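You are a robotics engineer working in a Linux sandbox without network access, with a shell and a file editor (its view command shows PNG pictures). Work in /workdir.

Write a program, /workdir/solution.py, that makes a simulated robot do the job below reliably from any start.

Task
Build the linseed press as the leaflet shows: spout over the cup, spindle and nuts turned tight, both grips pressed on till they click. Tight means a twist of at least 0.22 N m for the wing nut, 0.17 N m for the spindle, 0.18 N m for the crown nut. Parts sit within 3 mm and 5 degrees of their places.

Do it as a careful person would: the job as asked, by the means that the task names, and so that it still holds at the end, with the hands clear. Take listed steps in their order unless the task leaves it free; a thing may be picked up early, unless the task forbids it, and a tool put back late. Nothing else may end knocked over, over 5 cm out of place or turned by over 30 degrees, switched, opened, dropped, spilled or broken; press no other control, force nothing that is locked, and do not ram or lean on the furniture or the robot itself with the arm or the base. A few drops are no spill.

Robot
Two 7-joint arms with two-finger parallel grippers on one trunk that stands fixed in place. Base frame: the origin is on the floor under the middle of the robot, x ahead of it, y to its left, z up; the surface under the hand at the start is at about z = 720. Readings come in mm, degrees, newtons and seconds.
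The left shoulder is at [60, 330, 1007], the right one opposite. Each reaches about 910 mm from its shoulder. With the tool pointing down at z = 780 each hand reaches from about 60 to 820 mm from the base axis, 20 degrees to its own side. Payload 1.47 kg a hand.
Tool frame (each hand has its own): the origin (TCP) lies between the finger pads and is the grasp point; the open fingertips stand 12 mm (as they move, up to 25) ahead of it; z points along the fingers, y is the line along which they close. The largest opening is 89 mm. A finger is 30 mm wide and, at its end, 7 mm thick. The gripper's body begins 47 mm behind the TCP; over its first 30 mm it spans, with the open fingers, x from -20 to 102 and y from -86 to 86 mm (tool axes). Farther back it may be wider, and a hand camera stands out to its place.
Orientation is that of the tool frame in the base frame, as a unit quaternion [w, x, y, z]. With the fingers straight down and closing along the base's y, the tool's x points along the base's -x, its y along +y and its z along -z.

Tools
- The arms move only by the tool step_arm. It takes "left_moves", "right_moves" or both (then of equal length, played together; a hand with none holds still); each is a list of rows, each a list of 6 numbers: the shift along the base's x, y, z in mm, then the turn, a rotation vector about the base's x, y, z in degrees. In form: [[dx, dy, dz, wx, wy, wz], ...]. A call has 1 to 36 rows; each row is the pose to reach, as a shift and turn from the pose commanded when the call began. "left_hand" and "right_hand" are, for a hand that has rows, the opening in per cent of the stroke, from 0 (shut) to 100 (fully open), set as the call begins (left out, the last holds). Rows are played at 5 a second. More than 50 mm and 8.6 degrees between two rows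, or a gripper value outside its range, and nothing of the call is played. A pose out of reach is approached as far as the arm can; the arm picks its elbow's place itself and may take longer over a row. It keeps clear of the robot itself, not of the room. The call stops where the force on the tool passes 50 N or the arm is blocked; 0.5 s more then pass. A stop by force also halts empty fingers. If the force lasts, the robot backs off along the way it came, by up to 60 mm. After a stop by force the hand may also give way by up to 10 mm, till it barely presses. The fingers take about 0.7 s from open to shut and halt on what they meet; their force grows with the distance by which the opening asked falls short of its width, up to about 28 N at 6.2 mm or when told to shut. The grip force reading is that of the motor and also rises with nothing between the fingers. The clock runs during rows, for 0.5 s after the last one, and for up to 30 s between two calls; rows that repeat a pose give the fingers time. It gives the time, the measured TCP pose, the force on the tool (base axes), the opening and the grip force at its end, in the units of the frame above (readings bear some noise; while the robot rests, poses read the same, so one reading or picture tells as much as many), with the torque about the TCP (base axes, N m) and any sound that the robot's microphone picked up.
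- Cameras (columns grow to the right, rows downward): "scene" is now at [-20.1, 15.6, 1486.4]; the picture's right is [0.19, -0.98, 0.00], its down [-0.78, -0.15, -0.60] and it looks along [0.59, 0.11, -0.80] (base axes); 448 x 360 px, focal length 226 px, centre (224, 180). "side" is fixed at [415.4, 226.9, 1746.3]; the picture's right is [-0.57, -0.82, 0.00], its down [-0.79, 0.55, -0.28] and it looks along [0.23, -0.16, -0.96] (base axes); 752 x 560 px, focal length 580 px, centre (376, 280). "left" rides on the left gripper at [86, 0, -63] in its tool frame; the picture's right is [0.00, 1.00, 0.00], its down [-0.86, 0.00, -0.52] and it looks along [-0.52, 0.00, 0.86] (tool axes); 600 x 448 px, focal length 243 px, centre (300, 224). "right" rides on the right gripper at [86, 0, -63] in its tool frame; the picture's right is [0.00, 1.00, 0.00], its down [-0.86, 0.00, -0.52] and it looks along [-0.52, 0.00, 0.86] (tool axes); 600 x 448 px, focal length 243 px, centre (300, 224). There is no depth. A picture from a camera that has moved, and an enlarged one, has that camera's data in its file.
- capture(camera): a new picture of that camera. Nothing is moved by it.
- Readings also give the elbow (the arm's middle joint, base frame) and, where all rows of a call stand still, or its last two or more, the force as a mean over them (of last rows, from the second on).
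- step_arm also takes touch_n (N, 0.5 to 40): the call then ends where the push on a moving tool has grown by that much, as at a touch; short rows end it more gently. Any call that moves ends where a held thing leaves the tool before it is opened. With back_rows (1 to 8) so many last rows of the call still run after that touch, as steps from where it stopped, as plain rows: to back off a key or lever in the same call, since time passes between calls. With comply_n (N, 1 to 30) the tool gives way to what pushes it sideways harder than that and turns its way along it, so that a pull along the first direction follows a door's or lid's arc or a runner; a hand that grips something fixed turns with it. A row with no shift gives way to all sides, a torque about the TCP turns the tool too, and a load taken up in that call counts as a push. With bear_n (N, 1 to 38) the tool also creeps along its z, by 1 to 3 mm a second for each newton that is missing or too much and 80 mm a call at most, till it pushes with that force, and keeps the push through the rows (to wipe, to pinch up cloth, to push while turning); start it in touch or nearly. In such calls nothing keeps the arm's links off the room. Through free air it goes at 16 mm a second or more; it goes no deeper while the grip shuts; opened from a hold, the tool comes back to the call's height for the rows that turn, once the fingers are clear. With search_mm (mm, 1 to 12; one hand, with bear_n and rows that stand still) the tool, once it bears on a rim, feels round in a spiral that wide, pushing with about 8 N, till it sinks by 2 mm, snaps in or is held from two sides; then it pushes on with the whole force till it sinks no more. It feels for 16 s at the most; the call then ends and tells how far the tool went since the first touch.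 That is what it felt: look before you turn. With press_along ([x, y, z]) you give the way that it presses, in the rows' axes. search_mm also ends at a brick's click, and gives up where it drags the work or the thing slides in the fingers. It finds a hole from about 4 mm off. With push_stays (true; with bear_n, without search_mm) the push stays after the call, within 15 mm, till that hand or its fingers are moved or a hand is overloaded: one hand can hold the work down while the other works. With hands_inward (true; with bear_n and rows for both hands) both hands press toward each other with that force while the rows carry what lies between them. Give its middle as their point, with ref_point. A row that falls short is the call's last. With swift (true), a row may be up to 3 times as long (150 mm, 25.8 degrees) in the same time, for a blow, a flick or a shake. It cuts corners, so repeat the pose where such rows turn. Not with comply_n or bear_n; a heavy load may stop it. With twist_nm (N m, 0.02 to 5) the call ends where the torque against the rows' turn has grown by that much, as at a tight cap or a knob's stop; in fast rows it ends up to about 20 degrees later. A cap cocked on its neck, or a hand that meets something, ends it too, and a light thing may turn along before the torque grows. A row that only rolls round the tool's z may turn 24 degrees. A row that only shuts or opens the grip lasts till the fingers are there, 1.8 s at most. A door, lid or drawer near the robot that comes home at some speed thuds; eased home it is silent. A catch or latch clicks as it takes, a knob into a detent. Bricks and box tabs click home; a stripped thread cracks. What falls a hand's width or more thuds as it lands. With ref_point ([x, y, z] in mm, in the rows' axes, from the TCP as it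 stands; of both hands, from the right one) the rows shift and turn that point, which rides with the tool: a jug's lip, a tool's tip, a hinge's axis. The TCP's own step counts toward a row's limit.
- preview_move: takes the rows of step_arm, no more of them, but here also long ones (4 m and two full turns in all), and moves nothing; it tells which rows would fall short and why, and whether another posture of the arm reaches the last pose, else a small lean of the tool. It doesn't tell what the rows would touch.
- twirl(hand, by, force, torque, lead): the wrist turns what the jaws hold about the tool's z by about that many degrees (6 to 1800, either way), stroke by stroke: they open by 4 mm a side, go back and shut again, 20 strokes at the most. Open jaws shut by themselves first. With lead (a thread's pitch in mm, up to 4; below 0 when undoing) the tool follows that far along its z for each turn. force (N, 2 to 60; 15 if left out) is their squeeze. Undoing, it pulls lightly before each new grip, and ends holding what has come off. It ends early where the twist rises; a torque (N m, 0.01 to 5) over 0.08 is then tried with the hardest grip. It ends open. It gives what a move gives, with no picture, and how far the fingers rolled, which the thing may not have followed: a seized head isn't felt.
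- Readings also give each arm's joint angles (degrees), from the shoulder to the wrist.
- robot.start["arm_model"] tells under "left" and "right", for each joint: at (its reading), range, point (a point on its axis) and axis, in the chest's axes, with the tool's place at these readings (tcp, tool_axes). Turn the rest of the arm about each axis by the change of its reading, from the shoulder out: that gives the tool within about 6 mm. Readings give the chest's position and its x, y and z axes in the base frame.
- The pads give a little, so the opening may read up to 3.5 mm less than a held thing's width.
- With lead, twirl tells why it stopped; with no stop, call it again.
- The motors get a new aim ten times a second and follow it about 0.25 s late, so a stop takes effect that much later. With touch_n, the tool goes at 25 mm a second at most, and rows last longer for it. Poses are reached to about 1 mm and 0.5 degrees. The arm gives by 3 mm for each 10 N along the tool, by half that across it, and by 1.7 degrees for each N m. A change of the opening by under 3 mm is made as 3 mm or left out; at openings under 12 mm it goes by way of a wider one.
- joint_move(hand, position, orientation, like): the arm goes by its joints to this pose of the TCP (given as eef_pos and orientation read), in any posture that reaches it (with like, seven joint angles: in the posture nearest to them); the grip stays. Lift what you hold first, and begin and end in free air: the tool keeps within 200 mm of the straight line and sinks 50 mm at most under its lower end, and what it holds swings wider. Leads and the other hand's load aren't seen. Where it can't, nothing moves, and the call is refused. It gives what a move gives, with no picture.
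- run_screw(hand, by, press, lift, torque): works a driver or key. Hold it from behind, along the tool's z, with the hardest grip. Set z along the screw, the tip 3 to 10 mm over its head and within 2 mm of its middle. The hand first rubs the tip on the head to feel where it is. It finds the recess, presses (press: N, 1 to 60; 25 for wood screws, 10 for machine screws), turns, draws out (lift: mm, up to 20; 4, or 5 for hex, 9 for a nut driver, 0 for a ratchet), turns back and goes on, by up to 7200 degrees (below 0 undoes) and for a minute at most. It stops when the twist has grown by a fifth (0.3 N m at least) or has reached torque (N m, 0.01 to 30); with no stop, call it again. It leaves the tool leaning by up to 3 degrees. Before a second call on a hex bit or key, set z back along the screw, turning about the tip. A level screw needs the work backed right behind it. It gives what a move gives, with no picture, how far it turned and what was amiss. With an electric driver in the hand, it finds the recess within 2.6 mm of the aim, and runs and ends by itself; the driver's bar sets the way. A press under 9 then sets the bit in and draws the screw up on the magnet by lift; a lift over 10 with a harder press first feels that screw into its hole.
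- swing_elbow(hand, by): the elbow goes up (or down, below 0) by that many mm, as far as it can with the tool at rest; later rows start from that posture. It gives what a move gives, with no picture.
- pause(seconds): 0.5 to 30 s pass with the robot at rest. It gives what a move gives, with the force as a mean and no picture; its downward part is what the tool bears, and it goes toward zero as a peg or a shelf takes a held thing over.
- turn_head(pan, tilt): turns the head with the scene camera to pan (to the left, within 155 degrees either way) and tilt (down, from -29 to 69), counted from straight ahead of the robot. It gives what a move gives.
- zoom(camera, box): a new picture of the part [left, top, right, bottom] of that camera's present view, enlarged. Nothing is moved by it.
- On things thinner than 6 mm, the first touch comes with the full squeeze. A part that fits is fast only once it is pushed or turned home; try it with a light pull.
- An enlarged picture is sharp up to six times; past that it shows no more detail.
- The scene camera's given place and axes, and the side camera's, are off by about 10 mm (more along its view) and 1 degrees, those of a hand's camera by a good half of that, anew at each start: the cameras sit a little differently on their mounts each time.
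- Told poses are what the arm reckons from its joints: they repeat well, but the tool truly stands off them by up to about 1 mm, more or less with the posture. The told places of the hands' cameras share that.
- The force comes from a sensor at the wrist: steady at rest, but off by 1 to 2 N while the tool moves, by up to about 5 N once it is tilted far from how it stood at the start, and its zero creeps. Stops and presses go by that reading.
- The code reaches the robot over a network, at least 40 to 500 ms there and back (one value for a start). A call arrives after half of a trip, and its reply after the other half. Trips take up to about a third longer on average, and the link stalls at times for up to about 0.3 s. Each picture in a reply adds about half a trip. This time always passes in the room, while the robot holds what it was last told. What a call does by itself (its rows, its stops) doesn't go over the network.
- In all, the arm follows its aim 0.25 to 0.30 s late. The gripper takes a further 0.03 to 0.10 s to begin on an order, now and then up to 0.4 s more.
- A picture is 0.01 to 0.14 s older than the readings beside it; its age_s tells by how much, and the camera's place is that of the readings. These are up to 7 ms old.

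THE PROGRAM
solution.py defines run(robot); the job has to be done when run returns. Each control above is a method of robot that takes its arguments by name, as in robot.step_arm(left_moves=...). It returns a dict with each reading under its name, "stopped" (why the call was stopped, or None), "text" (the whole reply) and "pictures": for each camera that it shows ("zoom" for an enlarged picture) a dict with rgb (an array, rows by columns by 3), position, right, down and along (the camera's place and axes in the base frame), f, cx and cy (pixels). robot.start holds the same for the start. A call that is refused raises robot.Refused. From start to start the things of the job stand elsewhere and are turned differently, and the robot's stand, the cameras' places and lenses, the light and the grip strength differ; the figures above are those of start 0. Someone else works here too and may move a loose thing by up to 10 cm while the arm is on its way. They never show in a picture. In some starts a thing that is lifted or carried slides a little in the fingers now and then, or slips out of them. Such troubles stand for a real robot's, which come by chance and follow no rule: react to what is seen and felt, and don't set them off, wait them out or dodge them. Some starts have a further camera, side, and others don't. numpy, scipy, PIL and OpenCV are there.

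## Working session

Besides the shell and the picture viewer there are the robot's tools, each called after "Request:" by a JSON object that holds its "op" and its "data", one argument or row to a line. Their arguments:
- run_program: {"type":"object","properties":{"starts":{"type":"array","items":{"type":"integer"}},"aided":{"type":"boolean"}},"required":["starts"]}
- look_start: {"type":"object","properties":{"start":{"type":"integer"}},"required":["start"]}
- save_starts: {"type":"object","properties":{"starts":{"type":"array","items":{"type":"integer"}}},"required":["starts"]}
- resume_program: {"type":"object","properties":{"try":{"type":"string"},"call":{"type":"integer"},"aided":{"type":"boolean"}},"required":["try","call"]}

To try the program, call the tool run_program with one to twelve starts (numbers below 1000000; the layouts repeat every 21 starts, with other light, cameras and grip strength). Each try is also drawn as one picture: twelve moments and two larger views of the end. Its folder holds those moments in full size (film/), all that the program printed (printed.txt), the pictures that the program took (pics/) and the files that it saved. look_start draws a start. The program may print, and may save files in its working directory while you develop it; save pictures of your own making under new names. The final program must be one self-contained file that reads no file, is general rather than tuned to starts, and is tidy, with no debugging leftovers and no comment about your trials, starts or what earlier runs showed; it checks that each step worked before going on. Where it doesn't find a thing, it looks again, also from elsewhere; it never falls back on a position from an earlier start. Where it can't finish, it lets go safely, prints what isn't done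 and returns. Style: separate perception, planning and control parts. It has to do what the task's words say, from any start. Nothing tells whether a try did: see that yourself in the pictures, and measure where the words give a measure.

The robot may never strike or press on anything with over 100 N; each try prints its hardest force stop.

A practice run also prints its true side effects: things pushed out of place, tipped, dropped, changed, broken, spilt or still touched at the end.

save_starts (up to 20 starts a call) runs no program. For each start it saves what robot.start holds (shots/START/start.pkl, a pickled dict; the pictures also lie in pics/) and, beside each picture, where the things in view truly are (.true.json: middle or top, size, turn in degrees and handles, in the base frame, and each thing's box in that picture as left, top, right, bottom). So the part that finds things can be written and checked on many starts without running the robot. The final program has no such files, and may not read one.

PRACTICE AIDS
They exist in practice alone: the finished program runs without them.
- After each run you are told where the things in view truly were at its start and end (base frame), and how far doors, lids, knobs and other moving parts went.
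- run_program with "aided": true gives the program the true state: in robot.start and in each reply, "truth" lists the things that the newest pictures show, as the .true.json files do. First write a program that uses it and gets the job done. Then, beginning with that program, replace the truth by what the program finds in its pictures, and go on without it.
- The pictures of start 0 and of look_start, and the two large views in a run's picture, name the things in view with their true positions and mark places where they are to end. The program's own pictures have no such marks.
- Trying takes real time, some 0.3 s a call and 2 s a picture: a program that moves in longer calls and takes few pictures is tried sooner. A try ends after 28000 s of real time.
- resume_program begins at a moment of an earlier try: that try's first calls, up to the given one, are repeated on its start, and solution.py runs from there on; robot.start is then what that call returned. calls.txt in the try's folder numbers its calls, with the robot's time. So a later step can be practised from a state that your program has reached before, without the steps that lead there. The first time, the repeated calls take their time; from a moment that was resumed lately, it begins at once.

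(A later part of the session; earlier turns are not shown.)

```bash
cd /workdir; cat src/f_planning.py src/g_grasps.py
```

```text
# =============================================================================
# Planning: postures of the arms and free ways for them
# =============================================================================

DOWN = turn(y=180)
FINGER_MARGINS = (0.9, 4.0)  # mm: the least that will do, and what is comfortable
BODY_MARGINS = (4.0, 8.0)
TRAVEL_MARGIN = 22.0
LINK_RADIUS = 52.0


class Chain:
    """The joints of one arm."""

    FREE = [0, 1, 3, 4, 5]  # the upper arm's roll stays at zero, which keeps the elbow up
    ROLL_LIMIT = 166.0
    STRAIGHT = 28.0  # the elbow's angle when the arm is all but stretched
    TUCKED = (-5, 0, 95, 0, 90)  # the middle joints with the hand drawn in and high up

    def __init__(self, start, side):
        model = start["arm_model"][side]
        chest = frame(start["chest position"], np.array(start["chest axes"]).T)
        self.zero, self.limits = np.array(model["at"]), np.array(model["range"])
        self.points = apply(chest, model["point"])
        self.axes = unit(np.array(model["axis"]) @ chest[:3, :3].T)
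        self.tool = chest @ frame(model["tcp"], np.array(model["tool_axes"]).T)
        self.shoulder = self.points[0]
        self.roll_sense = float(np.sign(self.axes[6] @ self.tool[:3, 2]))
        self.longest = norm(self.points[3] - self.points[1]) + norm(self.points[5] - self.points[3])
        self.twists = np.zeros((7, 4, 4))
        for twist, point, axis in zip(self.twists, self.points, self.axes):
            twist[:3, :3] = np.cross(np.eye(3), axis)
            twist[:3, 3] = np.cross(point, axis)

    def forward(self, angles):
        """The tool poses for rows of joint angles, and a point and the axis of each joint."""
        turns = np.radians(angles - self.zero)[..., None, None]
        steps = np.eye(4) + np.sin(turns) * self.twists + (1 - np.cos(turns)) * (self.twists @ self.twists)
        for k in range(1, 7):
            steps[:, k] = steps[:, k - 1] @ steps[:, k]
        points, axes = (np.einsum("njab,jb->nja", steps[..., :3, :3], v) for v in (self.points, self.axes))
        return steps[:, 6] @ self.tool, points + steps[..., :3, 3], axes

    def solve(self, poses):
        """Joint angles for each pose, and a cost that is infinite where it is out of reach."""
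        poses = np.asarray(poses)
        aims, which = np.unique(np.round(np.column_stack([poses[:, :3, 3], 200 * poses[:, :3, 2]])), axis=0, return_inverse=True)
        outward = aims[:, :3] - self.shoulder
        angles = np.tile([0.0, 0, 0, 90, 0, 80, 0], (len(aims), 1))
        angles[:, 0] = np.degrees(np.arctan2(outward[:, 1], outward[:, 0])) * self.axes[0, 2]
        error, busy = np.zeros((len(aims), 6)), np.arange(len(aims))
        for _ in range(30):
            tools, points, axes = self.forward(angles[busy])
            error[busy] = aims[busy] - np.column_stack([tools[:, :3, 3], 200 * tools[:, :3, 2]])
            slope = np.concatenate([np.cross(axes, tools[:, None, :3, 3] - points),
                                    np.cross(axes, 200 * tools[:, None, :3, 2])], axis=2)[:, self.FREE]
            step = np.degrees(np.linalg.solve(slope @ slope.transpose(0, 2, 1) + 30 * np.eye(5), slope @ error[busy, :, None]))[..., 0]
            largest = np.abs(step).max(1)
            angles[np.ix_(busy, self.FREE)] += step / np.maximum(largest / 18, 1)[:, None]
            angles[:, 3] = np.maximum(angles[:, 3], self.STRAIGHT)
            busy = busy[largest > 0.1]
            if not len(busy):
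                break
        tools, points, axes = (values[which] for values in self.forward(angles))
        angles, missed = angles[which], np.linalg.norm(error, axis=1)[which]
        sine = np.einsum("na,na->n", np.cross(tools[:, :3, 0], poses[:, :3, 0]), axes[:, 6])
        angles[:, 6] = np.degrees(np.arctan2(sine, np.einsum("na,na->n", tools[:, :3, 0], poses[:, :3, 0])))
        spare = self.longest - np.linalg.norm(points[:, 5] - self.shoulder, axis=1)
        cost = (0.012 * np.abs(angles[:, 6]) + 0.02 * np.abs(angles[:, 4])
                + 0.15 * np.maximum(25 - spare, 0) + 0.15 * np.maximum(15 - np.abs(angles[:, 5]), 0))
        across = -poses[:, 1, 3] * np.sign(self.shoulder[1])
        good = self.allows(angles) & (missed < 2) & (spare > 6) & (across < 260)
        return angles, np.where(good, cost, np.inf)

    def allows(self, angles):
        within = np.all((angles > self.limits[:, 0] + 6) & (angles < self.limits[:, 1] - 6), axis=-1)
        return within & (angles[..., 3] >= self.STRAIGHT) & (np.abs(angles[..., 6]) < self.ROLL_LIMIT)

    def links_clear(self, angles, terrain, margin=0.0):
        """For each posture, whether the forearm and the wrist stay off everything."""
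        _, points, axes = self.forward(angles)
        elbow, wrist, flange = points[:, 3], points[:, 5], points[:, 6]
        back, outward = np.sign(self.shoulder[1]) * axes[:, 4:6].transpose(1, 0, 2)
        bulge = [wrist + length * back + 38 * outward for length in (0, 45, 90, 135)]
        spine = np.stack([*np.linspace(elbow, wrist - 10 * outward, 9), *bulge, (wrist + flange) / 2, flange], axis=1)
        return terrain.room(spine, LINK_RADIUS + margin).min(1) > 0


def cloud(solids, spacing):
    return thinned(np.vstack([solid.surface(spacing / 2) for solid in solids]), spacing).astype(np.float32)


HAND_BODY = cloud([
    Prism([(-24, -47), (-37, -95), (-37, -160), (37, -160), (37, -95), (24, -47)], -50, 50, turn(x=90)),
    block((-58, -35), (-20, 20), (-120, -80)),
    Prism([(75, -58), (103, -58), (103, -90), (35, -130), (35, -110), (75, -85)], -13, 13, turn(x=90)),
    Lathe([(0, -260), (40, -260), (40, -160), (0, -160)]),
], 8)
FINGER_CLOUD = cloud([solid.placed(turn(x=90)) for solid in FINGER.solids[:3]], 3)


@functools.cache
def hand_clouds(*openings):
    """Points on the fingers at these openings, and on all the rest of the hand, in the tool frame."""
    fingers, knuckles = [], []
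    for opening in openings:
        inner, tip = opening / 2, fingertip(opening)
        outer = min(inner + 52, 87)
        fingers.append(FINGER_CLOUD + np.float32([0, inner, tip]))
        knuckles.append(cloud([
            block((-14, 14), (inner + 3, inner + 20), (tip - 62, tip - 38)),
            Prism([(inner + 7, tip - 40), (inner + 33, tip - 54), (outer, tip - 60 - 0.15 * opening), (outer, tip - 92),
                   (45, -115), (inner, tip - 60)], -8, 8, turn(z=90) @ turn(x=90))], 7))
    fingers, knuckles = (np.vstack([*half, *[points * np.float32([1, -1, 1]) for points in half]]) for half in (fingers, knuckles))
    return fingers, np.vstack([thinned(knuckles, 7), HAND_BODY])


def hand_clear(poses, openings, terrain, level=0):
    """For each tool pose, whether the hand is off everything, barely (level 0) or comfortably (level 1)."""
    fingers, body = hand_clouds(*(round(opening) for opening in openings))
    clear = terrain.clear(poses, body, BODY_MARGINS[level])
    clear[clear] = terrain.clear(poses[clear], fingers, FINGER_MARGINS[level])
    return clear


class Router:
    """Finds free ways for a hand. load holds points on what it carries, in the tool frame."""

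    def __init__(self, chain, terrain, opening, load):
        self.chain, self.terrain, self.opening = chain, terrain, opening
        self.points = thinned(np.vstack([*hand_clouds(round(opening)), load]), 12).astype(np.float32)

    def roomy(self, poses, angles):
        return (self.terrain.clear(poses, self.points, TRAVEL_MARGIN)
                & self.chain.links_clear(angles, self.terrain, TRAVEL_MARGIN / 2))

    def rate(self, poses):
        """The cost of each pose as a place to stop at; infinite where it is out of reach or near anything."""
        angles, costs = self.chain.solve(poses)
        within = np.isfinite(costs)
        if within.any():
            costs[within] += np.where(self.roomy(poses[within], angles[within]), 0, np.inf)
        return costs

    def over(self, end, level):
        """A roomy pose at that level from which the way to the end is straight and free, with its joint angles."""
        inward, rise = -heading(bearing(end[:3, 3] - self.chain.shoulder)), max(level - end[2, 3], 0)
        backs = np.array([0, 12, 25, 50, 80, 120, 170, 230])
        poses = np.array([moved(end, rise * Z + back * inward) for back in backs])
        angles, costs = self.chain.solve(poses)
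        if abs(angles[0, 6]) > self.chain.ROLL_LIMIT:
            costs[0] = 0
        for k in np.flatnonzero(np.isfinite(costs) & (backs <= 1.5 * rise) & self.roomy(poses, angles)):
            if k == 0:
                return poses[k], angles[k]
            way = np.array([between(end, poses[k], share) for share in np.linspace(0, 1, int((rise + backs[k]) / 4))[2:]])
            if (hand_clear(way, (self.opening,), self.terrain).all() and self.terrain.clear(way, self.points, BODY_MARGINS[0]).all()
                    and self.chain.links_clear(np.linspace(self.chain.solve([end])[0][0], angles[k], 10), self.terrain).all()):
                return poses[k], angles[k]
        return None

    def route(self, start, goal, ceiling=TABLE + 490):
        """The lowest two poses, over the start and over the goal, between which the joints can swing freely."""
        for level in np.arange(min(start[2, 3], goal[2, 3]), ceiling, 30):
            ends = self.over(start, level), self.over(goal, level)
            if all(ends):
                angles = np.linspace(ends[0][1], ends[1][1], int(np.abs(ends[1][1] - ends[0][1]).max() / 1.5) + 10)
                if self.roomy(self.chain.forward(angles)[0], angles).all():
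                    return ends
        return None

    def top_of(self, pose):
        """The pose raised till it is roomy, or as far as the arm reaches."""
        poses = np.array([shift(z=rise) @ pose for rise in range(0, 250, 10)])
        angles, costs = self.chain.solve(poses)
        onward = np.isfinite(costs[1:]) & ~self.roomy(poses, angles)[:-1]
        return poses[np.argmin(np.append(onward, False))]

    def is_free(self, first, last, ends):
        """Whether the joints can swing between two postures. The margin may be small near the two ends of a way."""
        angles = np.linspace(first, last, int(np.abs((last - first) * (1, 1, 0, 0.7, 0.5, 0.5, 0.2)).max() / 0.4) + 2)
        poses = self.chain.forward(angles)[0]
        away = np.min([np.linalg.norm(poses[:, :3, 3] - end[:3, 3], axis=1) for end in ends], axis=0)
        if not (self.chain.allows(last) and np.all(poses[:, 2, 2] < -0.15) and self.chain.links_clear(angles, self.terrain).all()):
            return False
        for margin, beyond in ((TRAVEL_MARGIN, 110), (14.0, 65), (BODY_MARGINS[1], 25), (BODY_MARGINS[0], 0)):
            if not self.terrain.clear(poses[away > beyond], self.points, margin).all():
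                return False
            poses, away = poses[away <= beyond], away[away <= beyond]
        return True

    def detour(self, start, goal):
        """Postures along a winding way, found by trying at random from both ends up to a tucked arm. None if there is none."""
        dice, halves = np.random.default_rng(0), []
        for root in self.chain.solve([start, goal])[0]:
            ways, tucked = [[root]], np.array([root[0], *Chain.TUCKED, root[6]])
            for _ in range(1500):
                way = ways[int(len(ways) * dice.random() ** 0.5)]
                posture = way[-1] + dice.random() * (dice.normal(size=7) * (4, 4, 0, 8, 10, 10, 20) + 0.15 * (tucked - way[-1]))
                if self.is_free(way[-1], posture, (start, goal)):
                    ways.append(way + [posture])
                    if self.is_free(posture, tucked, (start, goal)):
                        break
            else:
                return None
            halves.append(ways[-1] + [tucked])
        postures, way = halves[0][1:] + halves[1][::-1], halves[0][:1]
        while postures:
            free = [k for k, posture in enumerate(postures) if self.is_free(way[-1], posture, (start, goal))]
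            if not free:
                return None
            way.append(postures[free[-1]])
            postures = postures[free[-1] + 1:]
        return np.array(way[1:])

    def foot(self, start, goal):
        """A low stop beside the goal, so that a load goes most of the way close over the table. None if there is none."""
        level = TABLE + 50 - apply(frame(axes=goal), self.points)[:, 2].min()
        spots = np.array([goal[:3, 3] + reach * heading(angle) for reach in range(70, 260, 20) for angle in range(0, 360, 20)])
        poses = np.array([frame((*spot[:2], level), goal) for spot in spots])
        lengths = [np.linalg.norm(spots[:, :2] - end[:2, 3], axis=1) for end in (start, goal)]
        angles = self.chain.solve([start, goal, *poses])[0]
        swings = [np.abs(angles - end).max(1) for end in angles[:2]]
        costs = lengths[0] + 3 * lengths[1] + 20 * self.rate(poses) + 4 * (swings[0] + swings[1] - swings[0][1])[2:]
        for k in np.argsort(costs)[:12:2]:
            if costs[k] < 3 * norm((goal - start)[:2, 3]) and self.route(start, poses[k], max(level, start[2, 3]) + 35):
                return poses[k]
        return None


LINE_OF_SIGHT = turn(y=-18)[:3, 2]  # in the tool frame: where the camera sees well past the fingers


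def viewpoints(spot, ranges):
    """Tool poses from which the camera looks at a spot from these distances, and the way that each looks."""
    axes = np.array([turn(z=angle) @ turn(x=aside) @ DOWN @ turn(y=pitch) for angle in range(0, 360, 30)
                     for aside in (0, -25, 25) for pitch in (-20, 0, 18, 40)] * len(ranges))
    ways = axes[:, :3, :3] @ LINE_OF_SIGHT
    axes[:, :3, 3] = spot - ways * np.repeat(ranges, len(axes) // len(ranges))[:, None] - axes[:, :3, :3] @ CAMERA_MOUNT[:3, 3]
    return axes, ways


# =============================================================================
# Planning: grasps that suit a part both where it lies and where it is to go
# =============================================================================

TILTS = (0, 10, 20, 30, 45, 60, 75, 90, 98, 105, 120, 135, 150, 165, 180)  # of the fingers against the part's axis
PICK_GAPS = (8.0, 3.5)  # mm between each finger and the part on the way in
RELEASE_GAPS = (6.0, 3.0)
LEAN_COST = 0.07  # per degree that the tool leans


class Grasp:
    """A tool pose in a part's frame. overhang leads from where the pads press to the part's middle."""

    def __init__(self, pose, width, cost=0.0, overhang=np.zeros(3)):
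        self.pose, self.width, self.cost, self.overhang = pose, width, cost, overhang

    def opening(self, gap):
        return min(self.width + 2 * gap, STROKE)


def fits_in_hand(points, width):
    """Whether a part with these points in the tool frame touches the pads only."""
    x, y, z = np.abs(points[:, 0]), np.abs(points[:, 1]), points[:, 2]
    on_fingers = (x < 18) & (z < fingertip(width) + 1) & (y > width / 2 + 0.3)
    on_palm = (x < 105) & (y < 55) & (z < -42)
    return not np.any(on_fingers | on_palm)


@functools.cache
def grasps(kind, hold, tilt):
    """The ways to close the pads on a hold with the fingers tilted that far from pointing down its axis."""
    flip = turn(y=180 * (tilt > 90))
    tilt = min(tilt, 180 - tilt)
    tip, (bottom, top) = fingertip(hold.width), sorted(flip[2, 2] * np.array(hold.span))
    line = np.column_stack([np.zeros((40, 2)), np.linspace(bottom, top, 40)])
    points = thinned(kind.shape.surface, 2.5)
    found = []
    for signed in {tilt, -tilt}:
        axes = turn(y=signed) @ DOWN
        ends = apply(axes, [(x, 0, z) for x in (-11.6, 11.6) for z in (tip - 4.2, tip - 36)])
        ahead = -np.sign(signed) or 1
        beyonds = (9, 12, 15.8, 22, 3.7 + 23.2 * np.cos(np.radians(tilt))) if tilt else (15.8,)
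        for lowest, beyond in itertools.product(np.arange(bottom - 7, top - 2.9, 2), beyonds):
            pose = moved(axes, (ahead * (beyond - 4.2 - (ahead * ends[:, 0]).max()), 0, lowest + 4.2 - ends[:, 2].min()))
            x, _, z = apply(inverse(pose), line).T
            on_pad = (np.abs(x) < PAD_HALF - 1.5) & (z < tip - PAD_SETBACK) & (z > tip - PAD_LENGTH)
            length = on_pad.mean() * (top - bottom)
            if length < min(3.5, 0.5 * (top - bottom)):
                continue
            depth = tip - z[on_pad].min()
            cost = (hold.cost + 4 * (1 - min(length / min(top - bottom, 18), 1)) + 0.08 * abs(x[on_pad].mean())
                    + 0.5 * max(min(12, top - bottom + 3) - depth, 0) + 0.02 * depth)
            for angle in hold.turns if kind.period else (0,):
                place = shift(hold.x) @ turn(z=angle) @ shift(y=hold.wall) @ flip
                grasp = Grasp(place @ pose, hold.width, cost, kind.shape.middle - apply(place, line[on_pad].mean(0)))
                if fits_in_hand(apply(inverse(grasp.pose), points), hold.width):
                    found.append(grasp)
    return found


def alike(period, pose):
    """All poses in which a part with that period is the same as in this one."""
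    return [pose @ turn(z=angle) for angle in range(0, 360, period or 15)]


class Site:
    """One end of a transfer: the poses that the part may have there, and the rise from which the hand comes down.

    steepest limits the lean of the tool; short is how far over its pose the part may be let go.
    """

    SLANT = 0.55  # the sine of the most that the closing line may be off level

    def __init__(self, poses, rise, gaps, costs=0.0, steepest=76.0, short=0.0):
        self.poses, self.rise, self.gaps, self.steepest, self.short = np.array(poses), rise, gaps, steepest, short
        self.costs = np.broadcast_to(costs, len(self.poses))

    def rate(self, chain, candidates, terrain, budgets):
        """For each grasp: its least cost here, the part's pose for that, and how far the fingers may open."""
        tools = self.poses[None] @ np.array([grasp.pose for grasp in candidates])[:, None]
        tools[..., 2, 3] += self.short
        leans = np.degrees(np.arccos(np.clip(-tools[..., 2, 2], -1, 1)))
        slants = np.abs(tools[..., 2, 1])
        overhangs = np.einsum("pab,gb->gpa", self.poses[:, :2, :3], np.array([grasp.overhang for grasp in candidates]))
        costs = self.costs + LEAN_COST * leans + 25 * slants + 0.07 * np.linalg.norm(overhangs, axis=2)
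        costs[(leans > self.steepest) | (slants > self.SLANT) | (costs > budgets[:, None])] = np.inf
        width, narrow, wide = candidates[0].width, candidates[0].opening(self.gaps[-1]), candidates[0].opening(self.gaps[0])

        def add(rating):
            left = costs < budgets[:, None]
            costs[~left] = np.inf
            if left.any():
                costs[left] += rating(tools[left])

        def reach(poses):
            angles, strain = chain.solve(poses)
            return np.where(chain.links_clear(angles, terrain), strain / 2, np.inf)

        def crowding(poses):
            rating = np.where(hand_clear(poses, (width, narrow), terrain), 2.5, np.inf)
            rating[rating == 2.5] -= 1.5 * hand_clear(poses[rating == 2.5], (width, narrow), terrain, 1)
            rating[rating == 1.0] -= hand_clear(poses[rating == 1.0], (width, wide), terrain, 1)
            return rating

        finger = FINGER_CLOUD[::9] + np.float32([0, width / 2, fingertip(width)])
        add(lambda poses: np.where(terrain.clear(poses, finger, FINGER_MARGINS[0]), 0, np.inf))
        add(reach)
        add(lambda poses: reach(shift(z=self.rise) @ poses))
        add(crowding)
        rows, best = np.arange(len(candidates)), costs.argmin(1)
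        roomy = np.isfinite(costs[rows, best])
        roomy[roomy] = hand_clear(tools[rows, best][roomy], (width, wide), terrain)
        return costs[rows, best], self.poses[best], np.where(roomy, wide, narrow)


Transfer = collections.namedtuple("Transfer", "cost side grasp source pick_opening target release_opening")


def plan_transfer(kind, source, target, terrain, chains, budget=60.0, handles=()):
    """The cheapest way for one hand to take the part from one site to the other, or None."""
    best = None
    leans = [np.unique(np.round([lean(pose) for pose in site.poses[::5]])) for site in (source, target)]

    def least_cost(tilt):
        off = [np.abs(tilt - angles).min() for angles in leans]
        return LEAN_COST * sum(off) if off[0] <= source.steepest and off[1] <= target.steepest else np.inf

    for tilt, hold, side in itertools.product(sorted(TILTS, key=least_cost), [*kind.holds, *handles], chains):
        if least_cost(tilt) + hold.cost >= budget:
            continue
        candidates = grasps(kind, hold, tilt)
        costs = np.array([grasp.cost for grasp in candidates])
        ends = []
        for site in (source, target):
            keep = np.flatnonzero(costs < budget)
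            candidates, costs, ends = [candidates[k] for k in keep], costs[keep], [values[keep] for values in ends]
            if candidates:
                more, *end = site.rate(chains[side], candidates, terrain, budget - costs)
                costs, ends = costs + more, ends + end
        if candidates and costs.min() < budget:
            k = costs.argmin()
            budget = costs[k]
            best = Transfer(budget, side, candidates[k], *(values[k] for values in ends))
    return best


def picking_site(thing, terrain):
    """Where a part lies, and how far it has to rise to come clear of a peg or rod that it may be on."""
    kind, points = thing.kind, thing.points[::10]
    poses = alike(kind.period, thing.pose)
    if kind.two_ended and lean(thing.pose) > 30:
        poses += alike(kind.period, thing.pose @ shift(z=kind.shape.high[2]) @ turn(x=180))
    return Site(poses, max(55.0, 30 - terrain.room(points, 1.5).min()), PICK_GAPS)


def staging_site(thing, terrain):
    """Bare spots in easy reach of both hands, and poses there that bring the part nearer to standing upright."""
    kind = thing.kind
    bare = cv2.distanceTransform((terrain.coarse < TABLE + 1).astype(np.uint8), cv2.DIST_L2, 5) * COARSE
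    spots = np.mgrid[340:640:15, -300:301:15].reshape(2, -1).T.astype(float)
    room = bare[terrain.cells(spots, COARSE)] - kind.shape.radius
    away = np.linalg.norm(spots - thing.middle[:2], axis=1)
    costs = (0.08 * np.maximum(70 - room, 0) + 0.012 * np.linalg.norm((spots - (480, 0)) * (1, 0.7), axis=1)
             + 0.004 * away + np.where((room < 12) | (away < 60), np.inf, 0))
    rests = [rest for rest in kind.staged if rest < lean(thing.pose) + 20] or kind.staged
    poses, pose_costs = [], []
    for _ in range(4):
        best = costs.argmin()
        for rest in rests:
            for angle in range(0, 360 if rest else kind.period or 1, 30):
                pose = kind.resting(*spots[best], angle, rest)
                variants = alike(kind.period, pose)
                poses += variants
                pose_costs += [costs[best] + 0.15 * rest + 3 * pose[0, 2] * (rest > 45)] * len(variants)
        costs[np.linalg.norm(spots - spots[best], axis=1) < 90] = np.inf
    return Site(poses, 30, RELEASE_GAPS, np.array(pose_costs))


def fingertips_at(point, opening, angles, leans=(0,)):
    """Tool poses that bring the lowest part of the fingertips to a point."""
    poses = []
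    for tilt, angle in itertools.product(leans, angles):
        axes = turn(z=angle) @ turn(y=tilt) @ DOWN
        poses.append(moved(axes, point + 4.2 * Z - apply(axes, (-11.6 * np.sign(tilt), 0, fingertip(opening) - 4.2))))
    return np.array(poses)


def best_reach(poses, costs, opening, terrain, chains, ways=((0, 0, 40),)):
    """The side and the index of the cheapest pose that a hand can take, and can go on from by each of the ways.

    None if there is no such pose.
    """
    options = []
    for side, chain in chains.items():
        totals = np.zeros(len(poses)) + (costs[side] if isinstance(costs, dict) else costs)
        for way in ((0, 0, 0), *ways):
            left = np.isfinite(totals)
            if left.any():
                ends = poses[left]
                ends[:, :3, 3] += np.broadcast_to(way, (len(poses), 3))[left]
                angles, strain = chain.solve(ends)
                clear = np.isfinite(strain) & chain.links_clear(angles, terrain)
                clear[clear] = hand_clear(ends[clear], (opening,), terrain)
                totals[left] += np.where(clear, strain, np.inf)
        options.append((totals.min(), side, int(totals.argmin())))
    return min(options)[1:] if np.isfinite(min(options)[0]) else None


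# The hand comes down to pose at that opening, shuts or bears down, and goes by way over the table.
Haul = collections.namedtuple("Haul", "side pose opening way")


def free_run(thing, direction, terrain, longest=110):
    """The way that a thing can slide in a direction with some room all round it."""
    points = thing.points[::10] + 14 * Z
    free = [terrain.room(points + length * direction, 12).min() > 0 for length in range(20, longest + 1, 10)]
    return 10 * (free + [False]).index(False) * direction


def drag(thing, terrain, chains):
    """A haul in which the fingers shut on a part and draw it nearer. Shutting turns a long part that lies askew to them."""
    kind, whole, others = thing.kind, terrain(), terrain(thing)
    lies_long = kind.period == 180 or 60 < lean(thing.pose) < 120
    for skew in (0, 12, -12, 24, -24, 36, -36, 48, -48) if lies_long else (0,):
        turned = Thing(kind, turned_about(thing.pose, thing.middle, skew * Z))
        site = picking_site(turned, others)
        plan = (others.room(turned.points[::10] + 4 * Z, BODY_MARGINS[0] / 2).min() > 0
                and plan_transfer(kind, site, site, others, chains, handles=kind.handles))
        if not plan:
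            continue
        pose, chain = plan.source @ plan.grasp.pose, {plan.side: chains[plan.side]}
        lever = norm((apply(pose, 12 * Z) - thing.middle)[:2])
        opening = plan.pick_opening if not skew else STROKE if hand_clear(pose[None], (STROKE,), whole)[0] else 65
        if lever * np.radians(abs(skew)) > 13 or (skew and not hand_clear(pose[None], (opening,), whole)[0]):
            continue
        outward = bearing(thing.middle - chains[plan.side].shoulder)
        runs = sorted((free_run(turned, -heading(outward + aside), others) for aside in (0, -25, 25)), key=norm)
        for way in (runs[-1], runs[-1] / 2, np.zeros(3)):
            if (skew or way.any()) and best_reach(pose[None], 0, plan.release_opening, others, chain, (way / 2, way, way + 40 * Z)):
                return Haul(plan.side, pose, opening, way)
    return None


def rake(thing, terrain, chains):
    """A haul in which the shut fingertips bear on a part and draw it nearer."""
    whole, others, fingers = terrain(), terrain(thing), hand_clouds(0)[0]
    spots = thinned(thing.points[whole.room(thing.points, FINGER_MARGINS[0]) > -1.5], 5)
    poses, ways, costs = [], [], []
    for chain, aside in itertools.product(chains.values(), (0, -25, 25)):
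        outward = bearing(thing.middle - chain.shoulder) + aside
        run = free_run(thing, -heading(outward), others)
        for way, tip in itertools.product((run, run / 2) if run.any() else (), fingertips_at(Z, 0, (outward + 180,), (15, 30, 45, 58))):
            resting = whole.clear([moved(tip, spot + 2 * Z) for spot in spots], fingers, FINGER_MARGINS[0])
            for spot in spots[resting]:
                poses.append(moved(tip, spot))
                ways.append(way)
                costs.append(0.1 * (norm(np.cross(spot - thing.middle, unit(way))[2]) + spot[2] - TABLE - norm(way)) + 0.04 * abs(aside))
    poses, ways = np.array(poses), np.array(ways)
    found = costs and best_reach(poses, costs, 0, others, chains, ((0, 0, 40), ways / 3, ways * 2 / 3, ways))
    return Haul(found[0], poses[found[1]], 0, ways[found[1]]) if found else None
```

```bash
cd /workdir; cat src/h_arms.py src/i_scene.py src/j_steps.py
```

```text
# =============================================================================
# Control: the arms
# =============================================================================

class Trouble(Exception):
    """A step did not go as planned; the job looks again and tries anew."""


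class Link:
    """The robot, with the newest readings that it sent and the number of clicks that it has heard."""

    def __init__(self, robot):
        self.robot, self.readings, self.clicks = robot, robot.start, 0

    def call(self, control, **arguments):
        try:
            self.readings = getattr(self.robot, control)(**arguments)
        except self.robot.Refused as refusal:
            raise Trouble(f"{control} was refused: {refusal}") from refusal
        self.clicks += bool(re.search("heard:.*(click|snap)", self.readings["text"]))
        return self.readings


class Arm:
    """One arm with its hand and camera."""

    def __init__(self, link, side):
        self.link, self.side = link, side
        self.chain = Chain(link.robot.start, side)
        self.eye = Eye(link.robot, self)
        self.aim = self.pose

    def reading(self, name):
        return np.array(self.link.readings[f"{self.side}_{name}"], float)

    @property
    def pose(self):
        return frame(self.reading("eef_pos"), Rotation.from_quat(np.roll(self.reading("orientation"), -1)).as_matrix())

    @property
    def width(self):
        return float(self.reading("gripper_width"))

    @property
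    def force(self):
        return self.reading("contact_force")

    @property
    def twist(self):
        """The torque that holds the tool back from turning clockwise, seen from above."""
        return float(self.reading("moment")[2])

    def act(self, control, aim=None, **arguments):
        """Makes a call that moves this arm towards aim. Tells why it was stopped, or None."""
        reply = self.link.call(control, **arguments)
        fell_short = aim is not None and "out of reach" in reply["text"]
        self.aim = self.pose if reply["stopped"] or fell_short or aim is None else aim
        if fell_short and max(distance(self.pose, aim)) > 4:
            return reply["stopped"] or "the arm does not reach that far"
        return reply["stopped"]

    def play(self, rows, opening=None, **options):
        """Plays rows of shifts and turns."""
        rows = np.round(rows, 3)
        options[f"{self.side}_moves"] = rows.tolist()
        if opening is not None:
            options[f"{self.side}_hand"] = float(np.clip(100 * opening / STROKE, 0, 100))
        aim = frame(self.aim[:3, 3] + rows[-1, :3], rotation(rows[-1, 3:]) @ self.aim[:3, :3])
        return self.act("step_arm", None if "bear_n" in options else aim, **options)

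    def move(self, goal, stride=35.0, settle=0, **options):
        """Goes straight to a pose, by at most stride in each row, and rests there for `settle` rows."""
        while True:
            way = np.append(goal[:3, 3] - self.aim[:3, 3], rotation_vector(goal @ inverse(self.aim)))
            count = int(max(norm(way[:3]) / stride, norm(way[3:]) / 7.5)) + 1
            shares = np.minimum(np.arange(1, count + settle + 1) / count, 1)
            stopped = self.play(np.outer(shares, way)[:36], **options)
            if stopped or count <= 36:
                return stopped

    def rise(self, height, stride=25.0, **options):
        return self.move(moved(self.aim, height * Z), stride, **options)

    @property
    def roll_left(self):
        """How far the wrist can still turn clockwise, seen from above, with some to spare."""
        return 140 - self.chain.roll_sense * float(self.reading("joint angles")[6])

    def roll(self, angle, sink=0.0, stride=18.0, **options):
        """Turns clockwise, seen from above, about the tool's own axis."""
        count = int(abs(angle) / stride) + 1
        return self.play(np.outer(np.arange(1, count + 1) / count, [0, 0, -sink, *(angle * self.aim[:3, 2])]), **options)

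    def open_to(self, opening):
        return self.play(np.zeros((1, 6)), opening)

    def shut_on(self, width):
        """Shuts the fingers. Tells whether they have met something of that width."""
        self.open_to(0)
        return -4.5 < self.width - width < 2

    def pinch(self, width):
        """Takes something soft of that width with a few newtons, closing in the smallest steps. Tells whether it is felt."""
        for squeeze in (1.9, 2.9, 3.9):
            for gap in (6.2, 3.1, 0):
                self.play(np.zeros((3, 6)), width - squeeze + gap)
            if self.reading("gripper_force") > 0.9:
                return self.width - width < 2
        return False

    def swing(self, goal, angles, splits=2):
        """Goes by the joints, in two halves where the whole way is refused."""
        quaternion = np.roll(Rotation.from_matrix(goal[:3, :3]).as_quat(), 1)
        try:
            return self.act("joint_move", goal, hand=self.side, position=goal[:3, 3].tolist(),
                            orientation=quaternion.tolist(), like=angles.tolist())
        except Trouble:
            if not splits:
                raise
        half = (self.reading("joint angles") + angles) / 2
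        return (self.swing(self.chain.forward(half[None])[0][0], half, splits - 1)
                or self.swing(goal, angles, splits - 1))

    def swing_to(self, goal):
        return self.swing(goal, self.chain.solve([goal])[0][0])


# =============================================================================
# Perception: what is known of the table, kept up to date
# =============================================================================

BENCH_LOW, BENCH_HIGH = np.array([200.0, -620.0]), np.array([1020.0, 620.0])


class Scene:
    """The base with the parts built onto it, the things that lie about, and the unknown rest.

    lost lists the parts that have to be sought.
    """

    def __init__(self):
        self.base = None
        self.built = []
        self.loose = []
        self.lost = []
        self.unknown = np.full(np.round((MAP_HIGH - MAP_LOW) / COARSE).astype(int), TABLE, np.float32)

    @property
    def things(self):
        return [self.base] * bool(self.base) + self.built + self.loose

    def terrain(self, *without):
        """The heights of all things; a lost part counts both where it last was and where it last rested."""
        ghosts = [apply(pose, thing.kind.shape.surface) for thing in self.lost for pose in (thing.pose, thing.rested)]
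        return Terrain(self.unknown, ghosts + [thing.points for thing in self.things if thing not in without])

    def blockers(self, *without):
        return [(thing.kind.shape, thing.pose) for thing in self.things if thing not in without]

    def missing(self):
        """How many things of each kind are not accounted for."""
        counts = {kind: kind.count - sum(thing.kind is kind for thing in self.things) for kind in KINDS}
        return {kind: count for kind, count in counts.items() if count > 0}

    def add(self, thing):
        """Notes a loose thing, in the place of the unknown lump that it may have been."""
        self.loose.append(thing)
        points = thing.points
        ground = np.zeros(self.unknown.shape, np.uint8)
        ground[Terrain.cells(points, COARSE)] = 1
        self.unknown[(cv2.dilate(ground, np.ones((7, 7))) > 0) & (self.unknown < points[:, 2].max() + 40)] = TABLE

    def lose(self, thing):
        for things in (self.loose, self.built):
            if thing in things:
                things.remove(thing)
        self.lost.append(thing)

    def move_base(self, pose):
        before = self.base.pose
        self.base.rest_at(pose)
        for thing in self.built:
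            thing.rest_at(self.base.pose @ inverse(before) @ thing.pose)

    def is_cluttered(self, spot):
        return self.unknown[Terrain.cells(spot, COARSE)] > TABLE

    def score_in(self, views, thing):
        """How well the best of the views bears a thing out, or None if none of them has it in sight."""
        scores = []
        for view in views:
            if view.shows(apply(thing.pose, thing.kind.shape.corners)).all():
                piece = view.around(thing.points[::20], 25)
                piece.blockers = view.blockers[:1] + self.blockers(thing)
                if piece.hidden(thing.points[::40]).mean() < 0.4:
                    scores.append(refine([piece], thing.kind.shape, thing.pose, (2, 2, 1, 0, 0, 0)).score)
        return max(scores, default=None)

    def take_stock(self, views, except_for=None):
        """Forgets the things that are gone from their places, and adds the missing ones that the views show."""
        self.loose = [thing for thing in self.loose if (self.score_in(views, thing) or 1) > 0.42]
        wanted = {kind: count for kind, count in self.missing().items() if kind is not except_for}
        candidates = []
        for view in views:
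            view.blockers[1:] = self.blockers()
            candidates += sight(view, colours(view), list(wanted), BENCH_LOW, BENCH_HIGH)
        for thing in choose(candidates, wanted, self.things):
            if thing.kind is BASE:
                self.base = thing
            else:
                self.add(thing)
            if thing.kind is RACK:
                pillars = [Thing(PILLAR, thing.pose @ shift(x, 0, RACK_TOP)) for x in (-RACK_PEG_X, RACK_PEG_X)]
                pillars.sort(key=lambda pillar: -(self.score_in(views, pillar) or 0))
                self.loose += pillars[:self.missing().get(PILLAR, 0)]

    def hints(self, views, kind, near):
        """The spots at which the views show something like a part of this kind, likeliest first."""
        found = []
        for view in views:
            view.blockers[1:] = self.blockers()
            found += [(4 * (0.75 - thing.score), np.append(thing.middle[:2], TABLE))
                      for thing in sight(view, colours(view), [kind], BENCH_LOW, BENCH_HIGH, tumbled=True) if thing.score > 0.4]
            found += [(cost, spot) for cost, spot in strays(view, kind, self.things)
                      if np.all(np.clip(spot[:2], BENCH_LOW, BENCH_HIGH) == spot[:2])]
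        spots = []
        for _, spot in sorted(found, key=lambda entry: entry[0] + 2 * self.is_cluttered(entry[1]) + norm((entry[1] - near)[:2]) / 250):
            if all(norm(spot - other) > 20 for other in spots):
                spots.append(spot)
        return spots

    def look_at(self, eye, thing):
        """A close look for a loose thing about where it was. Tells whether it is there."""
        kind, tipped = thing.kind, 10 < lean(thing.pose) < 170
        view = eye.close_up(thing.points[::20], 16, self.blockers(thing))
        turns = (0, -10, 10) if kind.period or tipped else (0,)
        fit = follow(view, kind.shape, thing.pose, 12, on_table_slack(kind, thing.pose), turns)
        if tipped or kind is PILLAR:
            fit = refine([view], kind.shape, fit.pose, (2, 2, 1.5, 4, 4, 4 * bool(kind.period)), fit.pose)
        there = fit.score * colour_share(view, kind, fit.pose) ** 0.5 > (0.42 if thing.studied or kind.soft else 0.56)
        if there:
            thing.rest_at(fit.pose)
        return there

    def look_at_press(self, eye, blockers):
        """Follows the base if it is well in sight and has clearly shifted. False if it is not about where it was."""
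        points = self.base.points[::200]
        if eye.share_in_view(points) < 0.6:
            return True
        view = eye.close_up(points, 15, self.blockers(self.base) + blockers)
        fit = refine([view], BASE.shape, self.base.pose, (3, 3, 0.7, 0, 0, 1.5))
        if fit.score < 0.6:
            fit = follow(view, BASE.shape, self.base.pose, 20, (3, 3, 0.7, 0, 0, 2), range(-9, 10, 3))
        length, angle = distance(fit.pose, self.base.pose)
        if fit.points > 250 and fit.score > 0.62 and (length > 4.5 or angle > 2.5):
            self.move_base(fit.pose)
        return fit.points <= 250 or fit.sure


# =============================================================================
# Planning: the leaflet
# =============================================================================

HOVER = 20.0  # mm between a part and its guide while the hand looks at both
ROD = Shape(Lathe([(0, 120), (3.9, 120, 0), (3.9, 180), (3, ROD_TOP), (0, ROD_TOP)]))
RODS = Shape(*[solid for x in (-ROD_X, ROD_X) for solid in ROD.placed(shift(x))])
DRIVE = Shape(Lathe([(0, 78), (2.9, 78), (2.9, 91.5), (0, 91.5)], drawn=False), SPINDLE_WITH_DRIVE.solids[1])

# travel: from where the thread first bears to the seat. enough: the twist that the task asks for.
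# aim: the twist to go for. stroke and opening: how the fingers get round the part for a new grip.
Thread = collections.namedtuple("Thread", "pitch travel enough aim stroke opening")
WING_NUT_THREAD = Thread(1.25, 7.8, 0.22, 0.42, 180, 50)
SPINDLE_THREAD = Thread(1.75, 10, 0.17, 0.33, 280, 40)
CROWN_THREAD = Thread(1.0, 6.3, 0.18, 0.33, 280, 40)


class Step:
    """One part to fit.

    guide is the shape that leads it in; that stands at place in the frame of the part of step `on`,
    or of the base. seat is the part's pose in the guide's frame; the two first meet `entry` over it.
    The hand brings the part down to `short` over its seat; from there it drops, or is screwed or pressed.
    turned is a shape that shows how the guide has been left turned by the screwing before.
    """

    def __init__(self, kind, guide, seat, entry, on=None, place=np.eye(4), short=0.0, thread=None, snaps=False, turned=None):
        self.kind, self.guide, self.seat, self.entry, self.on, self.place = kind, guide, seat, entry, on, place
        self.short, self.thread, self.snaps, self.turned = thread.travel if thread else short, thread, snaps, turned
        self.drops = bool(short) and not snaps
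        self.period = 0 if thread else kind.period

    def carrier(self, scene):
        return scene.base if self.on is None else scene.built[self.on]

    def guide_pose(self, scene):
        return self.carrier(scene).pose @ self.place

    def seat_pose(self, scene):
        return self.guide_pose(scene) @ self.seat

    def site(self, scene):
        return Site(alike(self.period, self.seat_pose(scene)), self.entry + HOVER - self.short, RELEASE_GAPS,
                    steepest=61.0, short=self.short)

    def height_of(self, pose, scene):
        """How far over its seat a part with this pose is on its guide, or None if it is not on it."""
        seat, middle = self.seat_pose(scene), self.kind.shape.middle
        offset = apply(pose, middle) - apply(frame(seat[:3, 3], pose if self.kind.period else seat), middle)
        tilt = min(lean(pose), 180 - lean(pose)) if self.kind.two_ended else lean(pose)
        askew = self.period and abs(wrap(yaw(pose) - yaw(seat), self.period)) > 8
        return None if norm(offset[:2]) > 7 or tilt > 7 or askew else offset[2]


ROD_PLACES = [shift(x) for x in (-ROD_X, ROD_X)]
STEPS = [
    Step(CUP, BASE.shape, shift(0, SEAT_Y, 13.7), 5),
    Step(PAN, BASE.shape, shift(z=51.7), 6, short=2),
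    Step(PLATE, PAN.shape, shift(z=3), 14, on=1, short=3),
    Step(RING, PLATE.shape, shift(), 14, on=2, short=4.5),
    Step(PUCK, RING.shape, shift(z=12), 10, on=3),
    Step(RING, RING.shape, shift(z=17.9), 18, on=3),
    Step(RING, RING.shape, shift(z=17.9), 4, on=5),
    Step(PISTON, RING.shape, shift(z=0.2), 22, on=6),
    *[Step(PILLAR, ROD, shift(z=13.7), ROD_TOP - 13.7, place=place) for place in ROD_PLACES],
    Step(CROSSHEAD, RODS, shift(z=138.7), ROD_TOP - 138.7),
    *[Step(WASHER, ROD, shift(z=156.3), ROD_TOP - 156.3, place=place) for place in ROD_PLACES],
    *[Step(WING_NUT, ROD, shift(z=162.6), ROD_TOP - 162.6, place=place, thread=WING_NUT_THREAD) for place in ROD_PLACES],
    Step(SPINDLE, CROSSHEAD.shape, shift(z=-10.5), 34, on=10, thread=SPINDLE_THREAD),
    Step(BAR, SPINDLE_WITH_DRIVE, shift(z=67.2), 24.3, on=15, turned=DRIVE),
    Step(CROWN, SPINDLE_WITH_DRIVE, shift(z=79.1), 12.4, on=15, thread=CROWN_THREAD),
    Step(GRIP, BAR.shape, shift(-PIN_X, 0, 11), PIN_TOP - 11, on=16, short=2.5, snaps=True, turned=BAR.shape),
    Step(GRIP, BAR.shape, shift(PIN_X, 0, 11), PIN_TOP - 11, on=16, short=2.5, snaps=True),
]


def hemmed_in(scene, chains, kinds):
    """The loose parts of these kinds that no hand could take in their turn, with the press grown in the way."""
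    later, found = copy.copy(scene), []
    later.built, later.loose = list(scene.built), [thing for thing in scene.loose if thing.kind is RACK]
    for step in STEPS[len(scene.built):]:
        last_of_its_kind = all(other.kind is not step.kind for other in STEPS[len(later.built) + 1:])
        for thing in scene.loose if last_of_its_kind and step.kind in kinds else ():
            if thing.kind is step.kind and norm((thing.middle - scene.base.middle)[:2]) < 240:
                terrain = later.terrain()
                if not plan_transfer(thing.kind, picking_site(thing, terrain), staging_site(thing, terrain), terrain, chains, 45):
                    found.append(thing)
        later.built.append(Thing(step.kind, step.seat_pose(later)))
        if step.kind is BAR:
            later.lost = [Thing(BAR, later.built[-1].pose @ turn(z=angle)) for angle in (45, 90, 135)]
    return found


def base_haul(scene, chains):
    """Where no hand could turn a nut on the far rod: a haul that draws the base a little nearer by the other one."""
    near, far = sorted((apply(scene.base.pose @ place, (0, 0, 0)) for place in ROD_PLACES),
                       key=lambda rod: min(norm((rod - chain.shoulder)[:2]) for chain in chains.values()))
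    side = min(chains, key=lambda side: norm((far - chains[side].shoulder)[:2]))
    inward, lengths = -heading(bearing(far - chains[side].shoulder)), np.arange(0, 60, 2)
    uprights = np.vstack([fingertips_at(far + length * inward + (ROD_TOP + HOVER) * Z, 20, (bearing(inward),)) for length in lengths])
    within = np.isfinite(chains[side].solve(uprights)[1])
    if within[0]:
        return None
    way = min(lengths[np.argmax(within) or -1] + 14, 49) * inward
    points = scene.base.points
    terrain = Terrain(scene.unknown, [points[np.linalg.norm((points - near)[:, :2], axis=1) > 6], *(thing.points for thing in scene.loose)])
    poses = fingertips_at(near + (ROD_TOP - 60) * Z, 8, bearing(inward) + np.array([90, -90]))
    found = best_reach(poses, 0, 30, terrain, {side: chains[side]}, ((0, 0, 70), way))
    return found and Haul(side, poses[found[1]], 30, way)
```

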